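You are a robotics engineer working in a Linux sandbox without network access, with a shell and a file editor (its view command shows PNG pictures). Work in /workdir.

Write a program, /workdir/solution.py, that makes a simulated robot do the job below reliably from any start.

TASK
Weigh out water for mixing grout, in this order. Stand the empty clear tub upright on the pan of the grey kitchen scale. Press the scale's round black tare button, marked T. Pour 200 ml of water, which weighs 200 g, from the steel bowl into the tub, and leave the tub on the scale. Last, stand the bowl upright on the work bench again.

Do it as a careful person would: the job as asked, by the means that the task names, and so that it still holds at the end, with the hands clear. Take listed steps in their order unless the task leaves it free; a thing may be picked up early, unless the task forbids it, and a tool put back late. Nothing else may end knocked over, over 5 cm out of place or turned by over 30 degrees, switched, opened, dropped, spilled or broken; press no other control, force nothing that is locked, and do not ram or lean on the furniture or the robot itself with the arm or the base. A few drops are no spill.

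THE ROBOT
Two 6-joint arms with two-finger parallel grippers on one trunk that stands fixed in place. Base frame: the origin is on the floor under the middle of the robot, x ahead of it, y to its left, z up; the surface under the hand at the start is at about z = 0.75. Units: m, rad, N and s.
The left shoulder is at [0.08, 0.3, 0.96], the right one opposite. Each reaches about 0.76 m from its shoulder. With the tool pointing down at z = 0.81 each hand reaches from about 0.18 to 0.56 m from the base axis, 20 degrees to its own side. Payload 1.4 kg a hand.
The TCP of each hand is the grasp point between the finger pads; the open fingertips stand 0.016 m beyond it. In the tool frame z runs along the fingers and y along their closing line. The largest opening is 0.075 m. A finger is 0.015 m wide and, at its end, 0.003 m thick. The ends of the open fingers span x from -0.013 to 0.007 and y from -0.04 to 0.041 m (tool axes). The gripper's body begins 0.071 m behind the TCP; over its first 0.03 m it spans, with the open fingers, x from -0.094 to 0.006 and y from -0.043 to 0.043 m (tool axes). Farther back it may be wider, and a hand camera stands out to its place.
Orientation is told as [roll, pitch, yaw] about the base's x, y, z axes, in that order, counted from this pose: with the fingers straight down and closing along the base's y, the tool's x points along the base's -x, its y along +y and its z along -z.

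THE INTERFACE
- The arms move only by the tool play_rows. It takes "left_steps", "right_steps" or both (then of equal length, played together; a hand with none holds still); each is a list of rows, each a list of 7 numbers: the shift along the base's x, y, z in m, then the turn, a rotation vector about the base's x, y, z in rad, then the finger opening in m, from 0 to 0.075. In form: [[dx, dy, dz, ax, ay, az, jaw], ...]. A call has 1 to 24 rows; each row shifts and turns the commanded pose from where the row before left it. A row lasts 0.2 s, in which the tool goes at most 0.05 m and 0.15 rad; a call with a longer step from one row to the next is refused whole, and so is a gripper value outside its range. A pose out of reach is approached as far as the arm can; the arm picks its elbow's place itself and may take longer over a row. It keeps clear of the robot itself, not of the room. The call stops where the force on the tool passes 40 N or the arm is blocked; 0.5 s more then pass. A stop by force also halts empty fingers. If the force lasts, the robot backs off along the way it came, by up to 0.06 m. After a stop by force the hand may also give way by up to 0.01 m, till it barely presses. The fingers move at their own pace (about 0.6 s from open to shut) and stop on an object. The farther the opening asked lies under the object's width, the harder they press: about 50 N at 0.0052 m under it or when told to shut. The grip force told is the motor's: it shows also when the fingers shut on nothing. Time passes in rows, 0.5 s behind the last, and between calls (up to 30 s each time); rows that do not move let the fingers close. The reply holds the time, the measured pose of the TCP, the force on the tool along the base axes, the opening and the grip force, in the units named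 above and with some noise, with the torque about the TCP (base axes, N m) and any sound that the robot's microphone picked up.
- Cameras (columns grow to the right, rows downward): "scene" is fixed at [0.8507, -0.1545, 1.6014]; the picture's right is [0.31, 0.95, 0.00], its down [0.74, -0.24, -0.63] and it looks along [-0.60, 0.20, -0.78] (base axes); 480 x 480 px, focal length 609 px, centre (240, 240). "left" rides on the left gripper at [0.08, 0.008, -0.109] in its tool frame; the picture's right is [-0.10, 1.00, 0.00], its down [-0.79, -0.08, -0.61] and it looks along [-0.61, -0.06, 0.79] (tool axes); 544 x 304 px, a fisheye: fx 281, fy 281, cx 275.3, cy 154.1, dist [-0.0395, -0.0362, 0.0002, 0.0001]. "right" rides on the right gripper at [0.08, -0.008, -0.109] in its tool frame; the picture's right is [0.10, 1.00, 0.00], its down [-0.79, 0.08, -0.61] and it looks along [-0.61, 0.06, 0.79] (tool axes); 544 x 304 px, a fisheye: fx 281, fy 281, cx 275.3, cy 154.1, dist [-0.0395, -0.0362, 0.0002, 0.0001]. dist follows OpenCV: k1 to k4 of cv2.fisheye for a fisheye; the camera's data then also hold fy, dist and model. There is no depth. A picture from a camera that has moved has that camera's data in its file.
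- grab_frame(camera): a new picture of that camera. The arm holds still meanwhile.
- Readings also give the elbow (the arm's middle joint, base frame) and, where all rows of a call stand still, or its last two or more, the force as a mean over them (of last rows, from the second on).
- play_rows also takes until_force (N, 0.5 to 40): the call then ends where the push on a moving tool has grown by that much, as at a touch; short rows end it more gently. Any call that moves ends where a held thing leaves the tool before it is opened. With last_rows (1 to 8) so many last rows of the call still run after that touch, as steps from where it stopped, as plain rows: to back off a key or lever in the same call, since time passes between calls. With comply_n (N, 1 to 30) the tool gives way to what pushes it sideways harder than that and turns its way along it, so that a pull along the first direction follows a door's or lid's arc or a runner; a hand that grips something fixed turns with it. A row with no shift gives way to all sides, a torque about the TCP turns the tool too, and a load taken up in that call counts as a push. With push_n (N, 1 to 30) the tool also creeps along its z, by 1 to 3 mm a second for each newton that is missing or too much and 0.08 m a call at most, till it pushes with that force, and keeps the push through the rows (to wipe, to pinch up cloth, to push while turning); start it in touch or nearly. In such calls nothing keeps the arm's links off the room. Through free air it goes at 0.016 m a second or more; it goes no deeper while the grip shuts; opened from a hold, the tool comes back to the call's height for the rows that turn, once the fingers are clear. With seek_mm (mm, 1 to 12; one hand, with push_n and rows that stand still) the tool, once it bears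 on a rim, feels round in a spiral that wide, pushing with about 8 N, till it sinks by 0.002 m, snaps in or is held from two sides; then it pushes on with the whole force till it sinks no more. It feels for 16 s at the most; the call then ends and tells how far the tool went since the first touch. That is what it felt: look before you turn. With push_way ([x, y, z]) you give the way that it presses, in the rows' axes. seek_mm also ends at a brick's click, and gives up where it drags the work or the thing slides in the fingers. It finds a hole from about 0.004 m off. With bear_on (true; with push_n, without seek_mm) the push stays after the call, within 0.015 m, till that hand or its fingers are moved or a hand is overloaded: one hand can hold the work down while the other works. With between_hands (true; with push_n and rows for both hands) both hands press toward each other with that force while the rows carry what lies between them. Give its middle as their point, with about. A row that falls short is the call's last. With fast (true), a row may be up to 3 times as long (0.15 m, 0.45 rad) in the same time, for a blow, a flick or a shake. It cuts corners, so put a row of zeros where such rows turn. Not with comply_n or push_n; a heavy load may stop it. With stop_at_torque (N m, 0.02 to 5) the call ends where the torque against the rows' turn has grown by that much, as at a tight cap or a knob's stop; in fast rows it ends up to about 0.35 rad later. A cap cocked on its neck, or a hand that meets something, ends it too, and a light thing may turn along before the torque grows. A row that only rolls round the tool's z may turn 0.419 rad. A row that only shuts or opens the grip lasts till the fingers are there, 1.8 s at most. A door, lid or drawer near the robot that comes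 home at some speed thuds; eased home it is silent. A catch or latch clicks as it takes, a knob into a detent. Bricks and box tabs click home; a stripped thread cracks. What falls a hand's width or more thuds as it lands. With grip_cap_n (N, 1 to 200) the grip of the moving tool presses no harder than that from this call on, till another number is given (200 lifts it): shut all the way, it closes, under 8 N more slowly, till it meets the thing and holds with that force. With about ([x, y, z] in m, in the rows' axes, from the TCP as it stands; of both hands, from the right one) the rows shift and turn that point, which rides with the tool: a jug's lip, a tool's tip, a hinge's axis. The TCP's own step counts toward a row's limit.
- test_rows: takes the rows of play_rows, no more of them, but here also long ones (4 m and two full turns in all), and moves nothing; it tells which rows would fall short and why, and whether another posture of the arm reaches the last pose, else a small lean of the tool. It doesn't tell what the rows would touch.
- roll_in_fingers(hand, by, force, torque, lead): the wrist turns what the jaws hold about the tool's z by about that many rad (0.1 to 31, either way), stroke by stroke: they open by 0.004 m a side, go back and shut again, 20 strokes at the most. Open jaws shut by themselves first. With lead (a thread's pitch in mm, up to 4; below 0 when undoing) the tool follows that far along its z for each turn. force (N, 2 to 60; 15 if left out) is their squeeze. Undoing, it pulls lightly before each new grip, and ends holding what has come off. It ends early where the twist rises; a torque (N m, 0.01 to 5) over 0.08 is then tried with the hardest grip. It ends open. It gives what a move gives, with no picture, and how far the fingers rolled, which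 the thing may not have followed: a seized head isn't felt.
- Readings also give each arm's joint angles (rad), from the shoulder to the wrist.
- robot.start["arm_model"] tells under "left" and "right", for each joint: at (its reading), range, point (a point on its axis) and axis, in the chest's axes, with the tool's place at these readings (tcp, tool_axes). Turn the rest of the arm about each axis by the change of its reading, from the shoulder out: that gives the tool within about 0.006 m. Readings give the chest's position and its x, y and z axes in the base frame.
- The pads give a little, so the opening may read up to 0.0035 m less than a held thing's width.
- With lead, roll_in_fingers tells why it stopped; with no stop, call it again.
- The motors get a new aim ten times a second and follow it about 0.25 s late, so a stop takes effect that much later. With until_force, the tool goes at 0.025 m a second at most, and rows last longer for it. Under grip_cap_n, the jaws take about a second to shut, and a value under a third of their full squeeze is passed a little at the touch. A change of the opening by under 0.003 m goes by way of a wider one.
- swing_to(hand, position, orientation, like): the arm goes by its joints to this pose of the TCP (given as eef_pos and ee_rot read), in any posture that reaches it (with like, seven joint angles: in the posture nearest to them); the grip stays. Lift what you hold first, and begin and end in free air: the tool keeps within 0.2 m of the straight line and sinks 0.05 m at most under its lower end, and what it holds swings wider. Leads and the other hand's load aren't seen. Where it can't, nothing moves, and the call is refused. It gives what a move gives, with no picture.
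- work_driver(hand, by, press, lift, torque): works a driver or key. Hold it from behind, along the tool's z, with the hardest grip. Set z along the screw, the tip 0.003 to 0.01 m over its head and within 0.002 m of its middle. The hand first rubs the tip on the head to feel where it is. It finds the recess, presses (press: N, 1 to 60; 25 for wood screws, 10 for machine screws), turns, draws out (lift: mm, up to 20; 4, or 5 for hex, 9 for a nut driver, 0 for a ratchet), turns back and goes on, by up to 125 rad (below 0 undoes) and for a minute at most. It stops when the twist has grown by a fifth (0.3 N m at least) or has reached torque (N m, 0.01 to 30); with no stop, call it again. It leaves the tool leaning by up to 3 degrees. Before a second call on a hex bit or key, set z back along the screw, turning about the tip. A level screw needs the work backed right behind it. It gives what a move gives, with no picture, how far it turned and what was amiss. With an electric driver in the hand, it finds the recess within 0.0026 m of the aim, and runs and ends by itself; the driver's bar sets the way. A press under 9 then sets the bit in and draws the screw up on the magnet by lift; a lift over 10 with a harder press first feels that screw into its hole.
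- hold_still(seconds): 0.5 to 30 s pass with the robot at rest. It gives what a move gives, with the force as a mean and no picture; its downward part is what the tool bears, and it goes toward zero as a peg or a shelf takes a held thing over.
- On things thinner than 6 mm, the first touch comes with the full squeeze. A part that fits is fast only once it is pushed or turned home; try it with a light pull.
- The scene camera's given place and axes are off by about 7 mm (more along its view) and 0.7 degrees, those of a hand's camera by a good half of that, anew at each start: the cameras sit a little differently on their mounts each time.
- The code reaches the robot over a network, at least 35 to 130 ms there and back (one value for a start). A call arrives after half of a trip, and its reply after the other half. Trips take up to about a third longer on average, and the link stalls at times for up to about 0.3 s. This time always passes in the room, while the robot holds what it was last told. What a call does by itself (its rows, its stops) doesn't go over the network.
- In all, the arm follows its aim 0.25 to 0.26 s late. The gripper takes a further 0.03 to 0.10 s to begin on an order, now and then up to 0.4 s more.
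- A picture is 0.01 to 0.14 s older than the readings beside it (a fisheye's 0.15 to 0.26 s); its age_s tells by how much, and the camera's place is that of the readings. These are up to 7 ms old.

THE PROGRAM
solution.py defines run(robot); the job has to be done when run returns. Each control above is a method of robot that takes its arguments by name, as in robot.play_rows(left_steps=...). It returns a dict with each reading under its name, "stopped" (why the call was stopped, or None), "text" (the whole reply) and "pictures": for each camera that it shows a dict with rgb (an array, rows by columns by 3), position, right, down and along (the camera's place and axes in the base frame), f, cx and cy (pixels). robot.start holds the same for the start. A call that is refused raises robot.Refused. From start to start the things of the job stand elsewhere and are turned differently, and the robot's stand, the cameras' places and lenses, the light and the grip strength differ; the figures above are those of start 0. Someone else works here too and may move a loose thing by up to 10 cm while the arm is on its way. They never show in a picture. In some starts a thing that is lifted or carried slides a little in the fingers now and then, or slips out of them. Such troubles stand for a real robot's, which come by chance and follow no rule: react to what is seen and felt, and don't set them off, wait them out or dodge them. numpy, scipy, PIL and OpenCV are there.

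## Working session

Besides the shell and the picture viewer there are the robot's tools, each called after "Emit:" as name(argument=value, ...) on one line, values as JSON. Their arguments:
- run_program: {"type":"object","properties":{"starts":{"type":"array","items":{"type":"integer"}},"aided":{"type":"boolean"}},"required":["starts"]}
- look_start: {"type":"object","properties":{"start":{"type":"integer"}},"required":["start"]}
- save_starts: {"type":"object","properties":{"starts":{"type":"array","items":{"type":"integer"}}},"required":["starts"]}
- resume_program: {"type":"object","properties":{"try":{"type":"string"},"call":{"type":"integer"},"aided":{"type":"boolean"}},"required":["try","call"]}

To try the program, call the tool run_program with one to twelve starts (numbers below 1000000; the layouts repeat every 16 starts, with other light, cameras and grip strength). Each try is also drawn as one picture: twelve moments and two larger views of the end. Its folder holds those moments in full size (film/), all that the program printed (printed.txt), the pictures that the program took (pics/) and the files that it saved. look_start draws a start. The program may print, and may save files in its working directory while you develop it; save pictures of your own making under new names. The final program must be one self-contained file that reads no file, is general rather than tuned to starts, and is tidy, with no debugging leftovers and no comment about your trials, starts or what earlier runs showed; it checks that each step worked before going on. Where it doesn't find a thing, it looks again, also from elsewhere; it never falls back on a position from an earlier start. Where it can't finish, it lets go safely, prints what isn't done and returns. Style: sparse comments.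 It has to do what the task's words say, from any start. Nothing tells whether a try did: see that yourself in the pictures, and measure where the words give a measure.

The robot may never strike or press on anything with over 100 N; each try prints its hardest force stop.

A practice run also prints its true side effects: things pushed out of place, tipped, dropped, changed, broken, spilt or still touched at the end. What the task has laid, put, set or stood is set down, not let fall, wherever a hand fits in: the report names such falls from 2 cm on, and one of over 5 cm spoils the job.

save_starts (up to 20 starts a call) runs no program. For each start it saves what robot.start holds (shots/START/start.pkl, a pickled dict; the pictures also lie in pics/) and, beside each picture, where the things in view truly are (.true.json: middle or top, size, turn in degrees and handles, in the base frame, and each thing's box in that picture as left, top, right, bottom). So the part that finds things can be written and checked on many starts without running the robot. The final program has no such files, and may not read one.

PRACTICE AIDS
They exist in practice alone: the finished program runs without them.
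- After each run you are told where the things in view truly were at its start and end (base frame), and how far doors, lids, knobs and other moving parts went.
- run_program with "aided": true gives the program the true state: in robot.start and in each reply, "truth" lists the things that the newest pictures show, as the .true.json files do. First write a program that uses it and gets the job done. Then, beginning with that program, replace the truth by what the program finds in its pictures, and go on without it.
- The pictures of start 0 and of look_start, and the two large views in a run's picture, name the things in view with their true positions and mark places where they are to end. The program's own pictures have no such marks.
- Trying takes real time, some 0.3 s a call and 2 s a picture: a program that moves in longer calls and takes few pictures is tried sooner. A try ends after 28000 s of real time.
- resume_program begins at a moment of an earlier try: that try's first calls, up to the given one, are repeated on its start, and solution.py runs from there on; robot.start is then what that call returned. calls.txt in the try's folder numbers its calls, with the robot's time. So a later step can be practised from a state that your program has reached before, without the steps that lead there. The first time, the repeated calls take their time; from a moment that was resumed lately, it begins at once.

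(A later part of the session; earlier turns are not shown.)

Emit:
run_program(starts=[38,39,40,41,43,45,46,47,48,49,50,51], aided=true)

```text
start 38: the program ran to its end; ended at 422 s after 308 calls; force stops 0; side effects: spilled 147 ml or g; water bowl is still touched; water bowl was dropped, not set down; something was spilt; picture: runs/024_start38/film.png
truly, at the start (base frame, m): reject tub middle [0.399, 0.267, 0.808], turned -134.0 degrees; kitchen scale pan top [0.488, -0.07, 0.768], turned -90.0 degrees; kitchen scale tare button middle [0.384, -0.125, 0.769], slid to -0.0 (shut 0.0, open 0.002); water bowl middle [0.369, -0.323, 0.795], turned -88.0 degrees; work bench top [0.648, 0.137, 0.75], turned -90.0 degrees; kitchen scale middle [0.47, -0.07, 0.759], turned -90.0 degrees; sponge middle [0.615, -0.425, 0.766]; mosaic sample board middle [0.645, -0.255, 0.756], turned -90.0 degrees; red cover mould middle [0.718, 0.235, 0.754], turned -90.0 degrees; marble tile middle [0.687, 0.489, 0.756], turned 97.0 degrees; marble tile middle [0.681, 0.54, 0.756], turned 7.0 degrees; marble tile middle [0.738, 0.495, 0.756], turned 97.0 degrees; marble tile middle [0.675, 0.591, 0.756], turned -83.0 degrees; marble tile middle [0.731, 0.546, 0.756], turned 97.0 degrees
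truly, at the end (base frame, m): reject tub middle [0.482, -0.068, 0.826], turned -92.0 degrees; kitchen scale tare button middle [0.384, -0.125, 0.769], slid to -0.0 (shut 0.0, open 0.002); water bowl middle [0.132, -0.17, 0.099], turned -101.0 degrees; work bench top [0.648, 0.137, 0.75], turned -90.0 degrees; kitchen scale middle [0.47, -0.07, 0.759], turned -90.0 degrees; sponge middle [0.615, -0.425, 0.766]; mosaic sample board middle [0.645, -0.255, 0.756], turned -90.0 degrees
truly, parts that move: kitchen scale tare button slides from 0 (shut) to 2 (open) mm: -0 at the start, -0 to 1.9 on the way, -0 at the end
The scale shows 352 g.

start 39: the program ran to its end; ended at 202 s after 133 calls; force stops 0; side effects: none; picture: runs/024_start39/film.png
truly, at the start (base frame, m): reject tub middle [0.396, 0.247, 0.808], turned 101.0 degrees; kitchen scale pan top [0.488, -0.07, 0.768], turned -90.0 degrees; kitchen scale tare button middle [0.384, -0.125, 0.769], slid to -0.0 (shut 0.0, open 0.002); water bowl middle [0.391, -0.335, 0.795], turned 73.0 degrees; work bench top [0.648, 0.137, 0.75], turned -90.0 degrees; kitchen scale middle [0.47, -0.07, 0.759], turned -90.0 degrees; sponge middle [0.615, -0.425, 0.766]; mosaic sample board middle [0.645, -0.255, 0.756], turned -90.0 degrees; red cover mould middle [0.718, 0.235, 0.754], turned -90.0 degrees; marble tile middle [0.687, 0.489, 0.756], turned 97.0 degrees; marble tile middle [0.681, 0.54, 0.756], turned 7.0 degrees; marble tile middle [0.738, 0.495, 0.756], turned 97.0 degrees; marble tile middle [0.675, 0.591, 0.756], turned -83.0 degrees; marble tile middle [0.731, 0.546, 0.756], turned 97.0 degrees
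truly, at the end (base frame, m): reject tub middle [0.488, -0.069, 0.826], turned 89.0 degrees; kitchen scale pan top [0.488, -0.07, 0.768], turned -90.0 degrees; kitchen scale tare button middle [0.384, -0.125, 0.769], slid to -0.0 (shut 0.0, open 0.002); water bowl middle [0.384, -0.312, 0.795], turned 58.0 degrees; work bench top [0.648, 0.137, 0.75], turned -90.0 degrees; kitchen scale middle [0.47, -0.07, 0.759], turned -90.0 degrees; sponge middle [0.615, -0.425, 0.766]; mosaic sample board middle [0.645, -0.255, 0.756], turned -90.0 degrees; red cover mould middle [0.718, 0.235, 0.754], turned -90.0 degrees
truly, parts that move: kitchen scale tare button slides from 0 (shut) to 2 (open) mm: -0 at the start, -0 to 1.5 on the way, -0 at the end
The scale shows 203 g.

start 40: the program ran to its end; ended at 173 s after 124 calls; force stops 0; side effects: none; picture: runs/024_start40/film.png
truly, at the start (base frame, m): reject tub middle [0.309, 0.18, 0.808], turned 90.0 degrees; kitchen scale pan top [0.438, -0.02, 0.768], turned -90.0 degrees; kitchen scale tare button middle [0.334, -0.075, 0.769], slid to -0.0 (shut 0.0, open 0.002); water bowl middle [0.367, -0.269, 0.795], turned -28.0 degrees; work bench top [0.598, 0.187, 0.75], turned -90.0 degrees; sponge middle [0.565, -0.375, 0.766]; mosaic sample board middle [0.595, -0.205, 0.756], turned -90.0 degrees; marble chip middle [0.515, -0.1, 0.752], turned 120.0 degrees; red cover mould middle [0.668, 0.285, 0.754], turned -90.0 degrees; kitchen scale middle [0.42, -0.02, 0.759], turned -90.0 degrees; marble chip middle [0.725, -0.235, 0.752], turned -20.0 degrees; marble tile middle [0.637, 0.539, 0.756], turned 97.0 degrees; marble tile middle [0.631, 0.59, 0.756], turned 7.0 degrees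; marble tile middle [0.688, 0.545, 0.756], turned 97.0 degrees; marble tile middle [0.625, 0.641, 0.756], turned -83.0 degrees; marble tile middle [0.681, 0.596, 0.756], turned 97.0 degrees
truly, at the end (base frame, m): reject tub middle [0.436, -0.016, 0.826], turned 91.0 degrees; kitchen scale pan top [0.438, -0.02, 0.768], turned -90.0 degrees; kitchen scale tare button middle [0.334, -0.075, 0.769], slid to -0.0 (shut 0.0, open 0.002); water bowl middle [0.371, -0.264, 0.795], turned -28.0 degrees; work bench top [0.598, 0.187, 0.75], turned -90.0 degrees; kitchen scale middle [0.42, -0.02, 0.759], turned -90.0 degrees; sponge middle [0.565, -0.375, 0.766]; mosaic sample board middle [0.595, -0.205, 0.756], turned -90.0 degrees; red cover mould middle [0.668, 0.285, 0.754], turned -90.0 degrees
truly, parts that move: kitchen scale tare button slides from 0 (shut) to 2 (open) mm: -0 at the start, -0 to 1.8 on the way, -0 at the end
The scale shows 202 g.

start 41: the program ran to its end; ended at 202 s after 141 calls; force stops 0; side effects: none; picture: runs/024_start41/film.png
truly, at the start (base frame, m): reject tub middle [0.332, 0.146, 0.808], turned 161.0 degrees; kitchen scale pan top [0.438, -0.07, 0.768], turned -90.0 degrees; kitchen scale tare button middle [0.334, -0.125, 0.769], slid to -0.0 (shut 0.0, open 0.002); water bowl middle [0.364, -0.355, 0.795], turned -26.0 degrees; work bench top [0.598, 0.137, 0.75], turned -90.0 degrees; mosaic sample board middle [0.595, -0.255, 0.756], turned -90.0 degrees; sponge middle [0.565, -0.425, 0.766]; kitchen scale middle [0.42, -0.07, 0.759], turned -90.0 degrees; red cover mould middle [0.668, 0.235, 0.754], turned -90.0 degrees; marble tile middle [0.637, 0.489, 0.756], turned 97.0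 degrees; marble tile middle [0.631, 0.54, 0.756], turned 7.0 degrees; marble tile middle [0.688, 0.495, 0.756], turned 97.0 degrees; marble tile middle [0.625, 0.591, 0.756], turned -83.0 degrees; marble tile middle [0.681, 0.546, 0.756], turned 97.0 degrees; marble chip middle [0.74, -0.105, 0.752], turned -90.0 degrees; marble tile middle [0.739, 0.501, 0.756], turned 7.0 degrees
truly, at the end (base frame, m): reject tub middle [0.437, -0.068, 0.826], turned 179.0 degrees; kitchen scale pan top [0.438, -0.07, 0.768], turned -90.0 degrees; kitchen scale tare button middle [0.334, -0.125, 0.769], slid to -0.0 (shut 0.0, open 0.002); water bowl middle [0.377, -0.309, 0.795], turned -38.0 degrees; work bench top [0.598, 0.137, 0.75], turned -90.0 degrees; kitchen scale middle [0.42, -0.07, 0.759], turned -90.0 degrees; sponge middle [0.565, -0.425, 0.766]; mosaic sample board middle [0.595, -0.255, 0.756], turned -90.0 degrees; red cover mould middle [0.668, 0.235, 0.754], turned -90.0 degrees
truly, parts that move: kitchen scale tare button slides from 0 (shut) to 2 (open) mm: -0 at the start, -0 to 1.6 on the way, -0 at the end
The scale shows 202 g.

start 43: the program ran to its end; ended at 192 s after 144 calls; force stops 0; side effects: none; picture: runs/024_start43/film.png
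truly, at the start (base frame, m): reject tub middle [0.363, 0.233, 0.808], turned 49.0 degrees; kitchen scale pan top [0.438, -0.02, 0.768], turned -90.0 degrees; kitchen scale tare button middle [0.334, -0.075, 0.769], slid to -0.0 (shut 0.0, open 0.002); water bowl middle [0.379, -0.296, 0.795], turned 173.0 degrees; work bench top [0.598, 0.187, 0.75], turned -90.0 degrees; sponge middle [0.565, -0.375, 0.766]; mosaic sample board middle [0.595, -0.205, 0.756], turned -90.0 degrees; marble chip middle [0.515, -0.1, 0.752], turned 120.0 degrees; red cover mould middle [0.668, 0.285, 0.754], turned -90.0 degrees; kitchen scale middle [0.42, -0.02, 0.759], turned -90.0 degrees; marble chip middle [0.725, -0.235, 0.752], turned -20.0 degrees; marble tile middle [0.637, 0.539, 0.756], turned 97.0 degrees; marble tile middle [0.631, 0.59, 0.756], turned 7.0 degrees; marble tile middle [0.688, 0.545, 0.756], turned 97.0 degrees; marble tile middle [0.625, 0.641, 0.756], turned -83.0 degrees; marble tile middle [0.681, 0.596, 0.756], turned 97.0 degrees
truly, at the end (base frame, m): reject tub middle [0.436, -0.018, 0.826], turned 89.0 degrees; kitchen scale pan top [0.438, -0.02, 0.768], turned -90.0 degrees; kitchen scale tare button middle [0.334, -0.075, 0.769], slid to -0.0 (shut 0.0, open 0.002); water bowl middle [0.376, -0.253, 0.795], turned 173.0 degrees; work bench top [0.598, 0.187, 0.75], turned -90.0 degrees; kitchen scale middle [0.42, -0.02, 0.759], turned -90.0 degrees; sponge middle [0.565, -0.375, 0.766]; mosaic sample board middle [0.595, -0.205, 0.756], turned -90.0 degrees; red cover mould middle [0.668, 0.285, 0.754], turned -90.0 degrees
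truly, parts that move: kitchen scale tare button slides from 0 (shut) to 2 (open) mm: -0 at the start, -0 to 0.8 on the way, -0 at the end
The scale shows 200 g.

start 45: the program ran to its end; ended at 197 s after 137 calls; force stops 0; side effects: none; picture: runs/024_start45/film.png
truly, at the start (base frame, m): reject tub middle [0.353, 0.166, 0.808], turned 106.0 degrees; kitchen scale pan top [0.438, -0.07, 0.768], turned -90.0 degrees; kitchen scale tare button middle [0.334, -0.125, 0.769], slid to -0.0 (shut 0.0, open 0.002); water bowl middle [0.336, -0.299, 0.795], turned -6.0 degrees; work bench top [0.598, 0.137, 0.75], turned -90.0 degrees; sponge middle [0.565, -0.425, 0.766]; mosaic sample board middle [0.595, -0.255, 0.756], turned -90.0 degrees; kitchen scale middle [0.42, -0.07, 0.759], turned -90.0 degrees; red cover mould middle [0.668, 0.235, 0.754], turned -90.0 degrees; marble tile middle [0.637, 0.489, 0.756], turned 97.0 degrees; marble tile middle [0.631, 0.54, 0.756], turned 7.0 degrees; marble tile middle [0.688, 0.495, 0.756], turned 97.0 degrees; marble tile middle [0.625, 0.591, 0.756], turned -83.0 degrees; marble tile middle [0.681, 0.546, 0.756], turned 97.0 degrees; marble tile middle [0.739, 0.501, 0.756], turned 7.0 degrees; marble chip middle [0.74, -0.105, 0.752], turned -90.0 degrees
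truly, at the end (base frame, m): reject tub middle [0.436, -0.069, 0.826], turned 88.0 degrees; kitchen scale pan top [0.438, -0.07, 0.768], turned -90.0 degrees; kitchen scale tare button middle [0.334, -0.125, 0.769], slid to -0.0 (shut 0.0, open 0.002); water bowl middle [0.358, -0.308, 0.795], turned -1.0 degrees; work bench top [0.598, 0.137, 0.75], turned -90.0 degrees; kitchen scale middle [0.42, -0.07, 0.759], turned -90.0 degrees; sponge middle [0.565, -0.425, 0.766]; mosaic sample board middle [0.595, -0.255, 0.756], turned -90.0 degrees; red cover mould middle [0.668, 0.235, 0.754], turned -90.0 degrees
truly, parts that move: kitchen scale tare button slides from 0 (shut) to 2 (open) mm: -0 at the start, -0 to 2 on the way, -0 at the end
The scale shows 200 g.

start 46: the program ran to its end; ended at 188 s after 137 calls; force stops 0; side effects: none; picture: runs/024_start46/film.png
truly, at the start (base frame, m): reject tub middle [0.414, 0.15, 0.808], turned -125.0 degrees; kitchen scale pan top [0.488, -0.07, 0.768], turned -90.0 degrees; kitchen scale tare button middle [0.384, -0.125, 0.769], slid to -0.0 (shut 0.0, open 0.002); water bowl middle [0.388, -0.332, 0.795], turned 81.0 degrees; work bench top [0.648, 0.137, 0.75], turned -90.0 degrees; kitchen scale middle [0.47, -0.07, 0.759], turned -90.0 degrees; sponge middle [0.615, -0.425, 0.766]; mosaic sample board middle [0.645, -0.255, 0.756], turned -90.0 degrees; red cover mould middle [0.718, 0.235, 0.754], turned -90.0 degrees; marble tile middle [0.687, 0.489, 0.756], turned 97.0 degrees; marble tile middle [0.681, 0.54, 0.756], turned 7.0 degrees; marble chip middle [0.775, -0.285, 0.752], turned -20.0 degrees; marble tile middle [0.738, 0.495, 0.756], turned 97.0 degrees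; marble tile middle [0.675, 0.591, 0.756], turned -83.0 degrees; marble tile middle [0.731, 0.546, 0.756], turned 97.0 degrees
truly, at the end (base frame, m): reject tub middle [0.484, -0.067, 0.826], turned -90.0 degrees; kitchen scale pan top [0.488, -0.07, 0.768], turned -90.0 degrees; kitchen scale tare button middle [0.384, -0.125, 0.769], slid to -0.0 (shut 0.0, open 0.002); water bowl middle [0.378, -0.308, 0.795], turned 75.0 degrees; work bench top [0.648, 0.137, 0.75], turned -90.0 degrees; kitchen scale middle [0.47, -0.07, 0.759], turned -90.0 degrees; sponge middle [0.615, -0.425, 0.766]; mosaic sample board middle [0.645, -0.255, 0.756], turned -90.0 degrees; red cover mould middle [0.718, 0.235, 0.754], turned -90.0 degrees
truly, parts that move: kitchen scale tare button slides from 0 (shut) to 2 (open) mm: -0 at the start, -0 to 1 on the way, -0 at the end
The scale shows 198 g.

start 47: the program ran to its end; ended at 248 s after 128 calls; force stops 0; side effects: scale was pushed out of place; sample board was pushed out of place; picture: runs/024_start47/film.png
truly, at the start (base frame, m): reject tub middle [0.352, 0.193, 0.808], turned -86.0 degrees; kitchen scale pan top [0.438, -0.02, 0.768], turned -90.0 degrees; kitchen scale tare button middle [0.334, -0.075, 0.769], slid to -0.0 (shut 0.0, open 0.002); water bowl middle [0.338, -0.282, 0.795], turned -106.0 degrees; work bench top [0.598, 0.187, 0.75], turned -90.0 degrees; sponge middle [0.565, -0.375, 0.766]; mosaic sample board middle [0.595, -0.205, 0.756], turned -90.0 degrees; marble chip middle [0.515, -0.1, 0.752], turned 120.0 degrees; red cover mould middle [0.668, 0.285, 0.754], turned -90.0 degrees; kitchen scale middle [0.42, -0.02, 0.759], turned -90.0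 degrees; marble chip middle [0.725, -0.235, 0.752], turned -20.0 degrees; marble tile middle [0.637, 0.539, 0.756], turned 97.0 degrees; marble tile middle [0.631, 0.59, 0.756], turned 7.0 degrees; marble tile middle [0.688, 0.545, 0.756], turned 97.0 degrees; marble tile middle [0.625, 0.641, 0.756], turned -83.0 degrees; marble tile middle [0.681, 0.596, 0.756], turned 97.0 degrees
truly, at the end (base frame, m): reject tub middle [0.451, -0.16, 0.826], turned -92.0 degrees; kitchen scale pan top [0.447, -0.158, 0.768], turned -92.0 degrees; kitchen scale tare button middle [0.341, -0.21, 0.769], slid to -0.0 (shut 0.0, open 0.002); water bowl middle [0.335, -0.296, 0.795], turned -102.0 degrees; work bench top [0.598, 0.187, 0.75], turned -90.0 degrees; kitchen scale middle [0.429, -0.158, 0.759], turned -92.0 degrees; sponge middle [0.568, -0.385, 0.766]; mosaic sample board middle [0.627, -0.254, 0.756], turned -73.0 degrees
truly, parts that move: kitchen scale tare button slides from 0 (shut) to 2 (open) mm: -0 at the start, -0 to -0 on the way, -0 at the end
Not done: the scale isn't tared

start 48: the program ran to its end; ended at 196 s after 136 calls; force stops 0; side effects: none; picture: runs/024_start48/film.png
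truly, at the start (base frame, m): reject tub middle [0.351, 0.26, 0.808], turned 41.0 degrees; kitchen scale pan top [0.438, -0.07, 0.768], turned -90.0 degrees; kitchen scale tare button middle [0.334, -0.125, 0.769], slid to -0.0 (shut 0.0, open 0.002); water bowl middle [0.333, -0.281, 0.795], turned 82.0 degrees; work bench top [0.598, 0.137, 0.75], turned -90.0 degrees; mosaic sample board middle [0.595, -0.255, 0.756], turned -90.0 degrees; sponge middle [0.565, -0.425, 0.766]; kitchen scale middle [0.42, -0.07, 0.759], turned -90.0 degrees; red cover mould middle [0.668, 0.235, 0.754], turned -90.0 degrees; marble tile middle [0.637, 0.489, 0.756], turned 97.0 degrees; marble chip middle [0.725, -0.285, 0.752], turned -20.0 degrees; marble tile middle [0.631, 0.54, 0.756], turned 7.0 degrees; marble tile middle [0.688, 0.495, 0.756], turned 97.0 degrees; marble tile middle [0.625, 0.591, 0.756], turned -83.0 degrees; marble tile middle [0.681, 0.546, 0.756], turned 97.0 degrees; marble tile middle [0.739, 0.501, 0.756], turned 7.0 degrees
truly, at the end (base frame, m): reject tub middle [0.437, -0.074, 0.826], turned 89.0 degrees; kitchen scale pan top [0.438, -0.07, 0.768], turned -90.0 degrees; kitchen scale tare button middle [0.334, -0.125, 0.769], slid to -0.0 (shut 0.0, open 0.002); water bowl middle [0.389, -0.304, 0.795], turned 62.0 degrees; work bench top [0.598, 0.137, 0.75], turned -90.0 degrees; kitchen scale middle [0.42, -0.07, 0.759], turned -90.0 degrees; mosaic sample board middle [0.595, -0.255, 0.756], turned -90.0 degrees; sponge middle [0.565, -0.425, 0.766]; red cover mould middle [0.668, 0.235, 0.754], turned -90.0 degrees
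truly, parts that move: kitchen scale tare button slides from 0 (shut) to 2 (open) mm: -0 at the start, -0 to 0.9 on the way, -0 at the end
The scale shows 200 g.

start 49: the program ran to its end; ended at 197 s after 144 calls; force stops 0; side effects: none; picture: runs/024_start49/film.png
truly, at the start (base frame, m): reject tub middle [0.35, 0.229, 0.808], turned -119.0 degrees; kitchen scale pan top [0.438, -0.02, 0.768], turned -90.0 degrees; kitchen scale tare button middle [0.334, -0.075, 0.769], slid to -0.0 (shut 0.0, open 0.002); water bowl middle [0.354, -0.302, 0.795], turned -131.0 degrees; work bench top [0.598, 0.187, 0.75], turned -90.0 degrees; sponge middle [0.565, -0.375, 0.766]; mosaic sample board middle [0.595, -0.205, 0.756], turned -90.0 degrees; red cover mould middle [0.668, 0.285, 0.754], turned -90.0 degrees; kitchen scale middle [0.42, -0.02, 0.759], turned -90.0 degrees; marble chip middle [0.725, -0.235, 0.752], turned -20.0 degrees; marble tile middle [0.637, 0.539, 0.756], turned 97.0 degrees; marble tile middle [0.631, 0.59, 0.756], turned 7.0 degrees; marble tile middle [0.688, 0.545, 0.756], turned 97.0 degrees; marble tile middle [0.625, 0.641, 0.756], turned -83.0 degrees; marble tile middle [0.681, 0.596, 0.756], turned 97.0 degrees; marble chip middle [0.74, -0.055, 0.752], turned -90.0 degrees
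truly, at the end (base frame, m): reject tub middle [0.439, -0.02, 0.826], turned -91.0 degrees; kitchen scale pan top [0.438, -0.02, 0.768], turned -90.0 degrees; kitchen scale tare button middle [0.334, -0.075, 0.769], slid to -0.0 (shut 0.0, open 0.002); water bowl middle [0.374, -0.251, 0.795], turned -132.0 degrees; work bench top [0.598, 0.187, 0.75], turned -90.0 degrees; kitchen scale middle [0.42, -0.02, 0.759], turned -90.0 degrees; sponge middle [0.565, -0.375, 0.766]; red cover mould middle [0.668, 0.285, 0.754], turned -90.0 degrees; mosaic sample board middle [0.595, -0.205, 0.756], turned -90.0 degrees
truly, parts that move: kitchen scale tare button slides from 0 (shut) to 2 (open) mm: -0 at the start, -0 to 2 on the way, -0 at the end
The scale shows 202 g.

start 50: the program ran to its end; ended at 205 s after 146 calls; force stops 0; side effects: none; picture: runs/024_start50/film.png
truly, at the start (base frame, m): reject tub middle [0.357, 0.291, 0.808], turned -129.0 degrees; kitchen scale pan top [0.438, -0.02, 0.768], turned -90.0 degrees; kitchen scale tare button middle [0.334, -0.075, 0.769], slid to -0.0 (shut 0.0, open 0.002); water bowl middle [0.385, -0.295, 0.795], turned 9.0 degrees; work bench top [0.598, 0.187, 0.75], turned -90.0 degrees; sponge middle [0.565, -0.375, 0.766]; mosaic sample board middle [0.595, -0.205, 0.756], turned -90.0 degrees; marble chip middle [0.515, -0.1, 0.752], turned 120.0 degrees; red cover mould middle [0.668, 0.285, 0.754], turned -90.0 degrees; kitchen scale middle [0.42, -0.02, 0.759], turned -90.0 degrees; marble chip middle [0.725, -0.235, 0.752], turned -20.0 degrees; marble tile middle [0.637, 0.539, 0.756], turned 97.0 degrees; marble tile middle [0.631, 0.59, 0.756], turned 7.0 degrees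; marble tile middle [0.688, 0.545, 0.756], turned 97.0 degrees; marble tile middle [0.625, 0.641, 0.756], turned -83.0 degrees; marble tile middle [0.681, 0.596, 0.756], turned 97.0 degrees
truly, at the end (base frame, m): reject tub middle [0.434, -0.021, 0.826], turned -92.0 degrees; kitchen scale pan top [0.438, -0.02, 0.768], turned -90.0 degrees; kitchen scale tare button middle [0.334, -0.075, 0.769], slid to -0.0 (shut 0.0, open 0.002); water bowl middle [0.361, -0.253, 0.795], turned 19.0 degrees; work bench top [0.598, 0.187, 0.75], turned -90.0 degrees; kitchen scale middle [0.42, -0.02, 0.759], turned -90.0 degrees; sponge middle [0.565, -0.375, 0.766]; mosaic sample board middle [0.595, -0.205, 0.756], turned -90.0 degrees; red cover mould middle [0.668, 0.285, 0.754], turned -90.0 degrees
truly, parts that move: kitchen scale tare button slides from 0 (shut) to 2 (open) mm: -0 at the start, -0 to 1.1 on the way, -0 at the end
The scale shows 205 g.

start 51: the program ran to its end; ended at 191 s after 144 calls; force stops 0; side effects: none; picture: runs/024_start51/film.png
truly, at the start (base frame, m): reject tub middle [0.337, 0.205, 0.808], turned 121.0 degrees; kitchen scale pan top [0.438, -0.02, 0.768], turned -90.0 degrees; kitchen scale tare button middle [0.334, -0.075, 0.769], slid to -0.0 (shut 0.0, open 0.002); water bowl middle [0.357, -0.229, 0.795], turned 171.0 degrees; work bench top [0.598, 0.187, 0.75], turned -90.0 degrees; sponge middle [0.565, -0.375, 0.766]; mosaic sample board middle [0.595, -0.205, 0.756], turned -90.0 degrees; marble chip middle [0.515, -0.1, 0.752], turned 120.0 degrees; red cover mould middle [0.668, 0.285, 0.754], turned -90.0 degrees; kitchen scale middle [0.42, -0.02, 0.759], turned -90.0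 degrees; marble tile middle [0.637, 0.539, 0.756], turned 97.0 degrees; marble tile middle [0.631, 0.59, 0.756], turned 7.0 degrees; marble tile middle [0.688, 0.545, 0.756], turned 97.0 degrees; marble tile middle [0.625, 0.641, 0.756], turned -83.0 degrees; marble tile middle [0.681, 0.596, 0.756], turned 97.0 degrees; marble tile middle [0.739, 0.551, 0.756], turned 7.0 degrees
truly, at the end (base frame, m): reject tub middle [0.436, -0.019, 0.826], turned 90.0 degrees; kitchen scale pan top [0.438, -0.02, 0.768], turned -90.0 degrees; kitchen scale tare button middle [0.334, -0.075, 0.769], slid to -0.0 (shut 0.0, open 0.002); water bowl middle [0.367, -0.261, 0.795], turned 175.0 degrees; work bench top [0.598, 0.187, 0.75], turned -90.0 degrees; kitchen scale middle [0.42, -0.02, 0.759], turned -90.0 degrees; sponge middle [0.565, -0.375, 0.766]; red cover mould middle [0.668, 0.285, 0.754], turned -90.0 degrees; mosaic sample board middle [0.595, -0.205, 0.756], turned -90.0 degrees
truly, parts that move: kitchen scale tare button slides from 0 (shut) to 2 (open) mm: -0 at the start, -0 to 1.1 on the way, -0 at the end
The scale shows 202 g.
```

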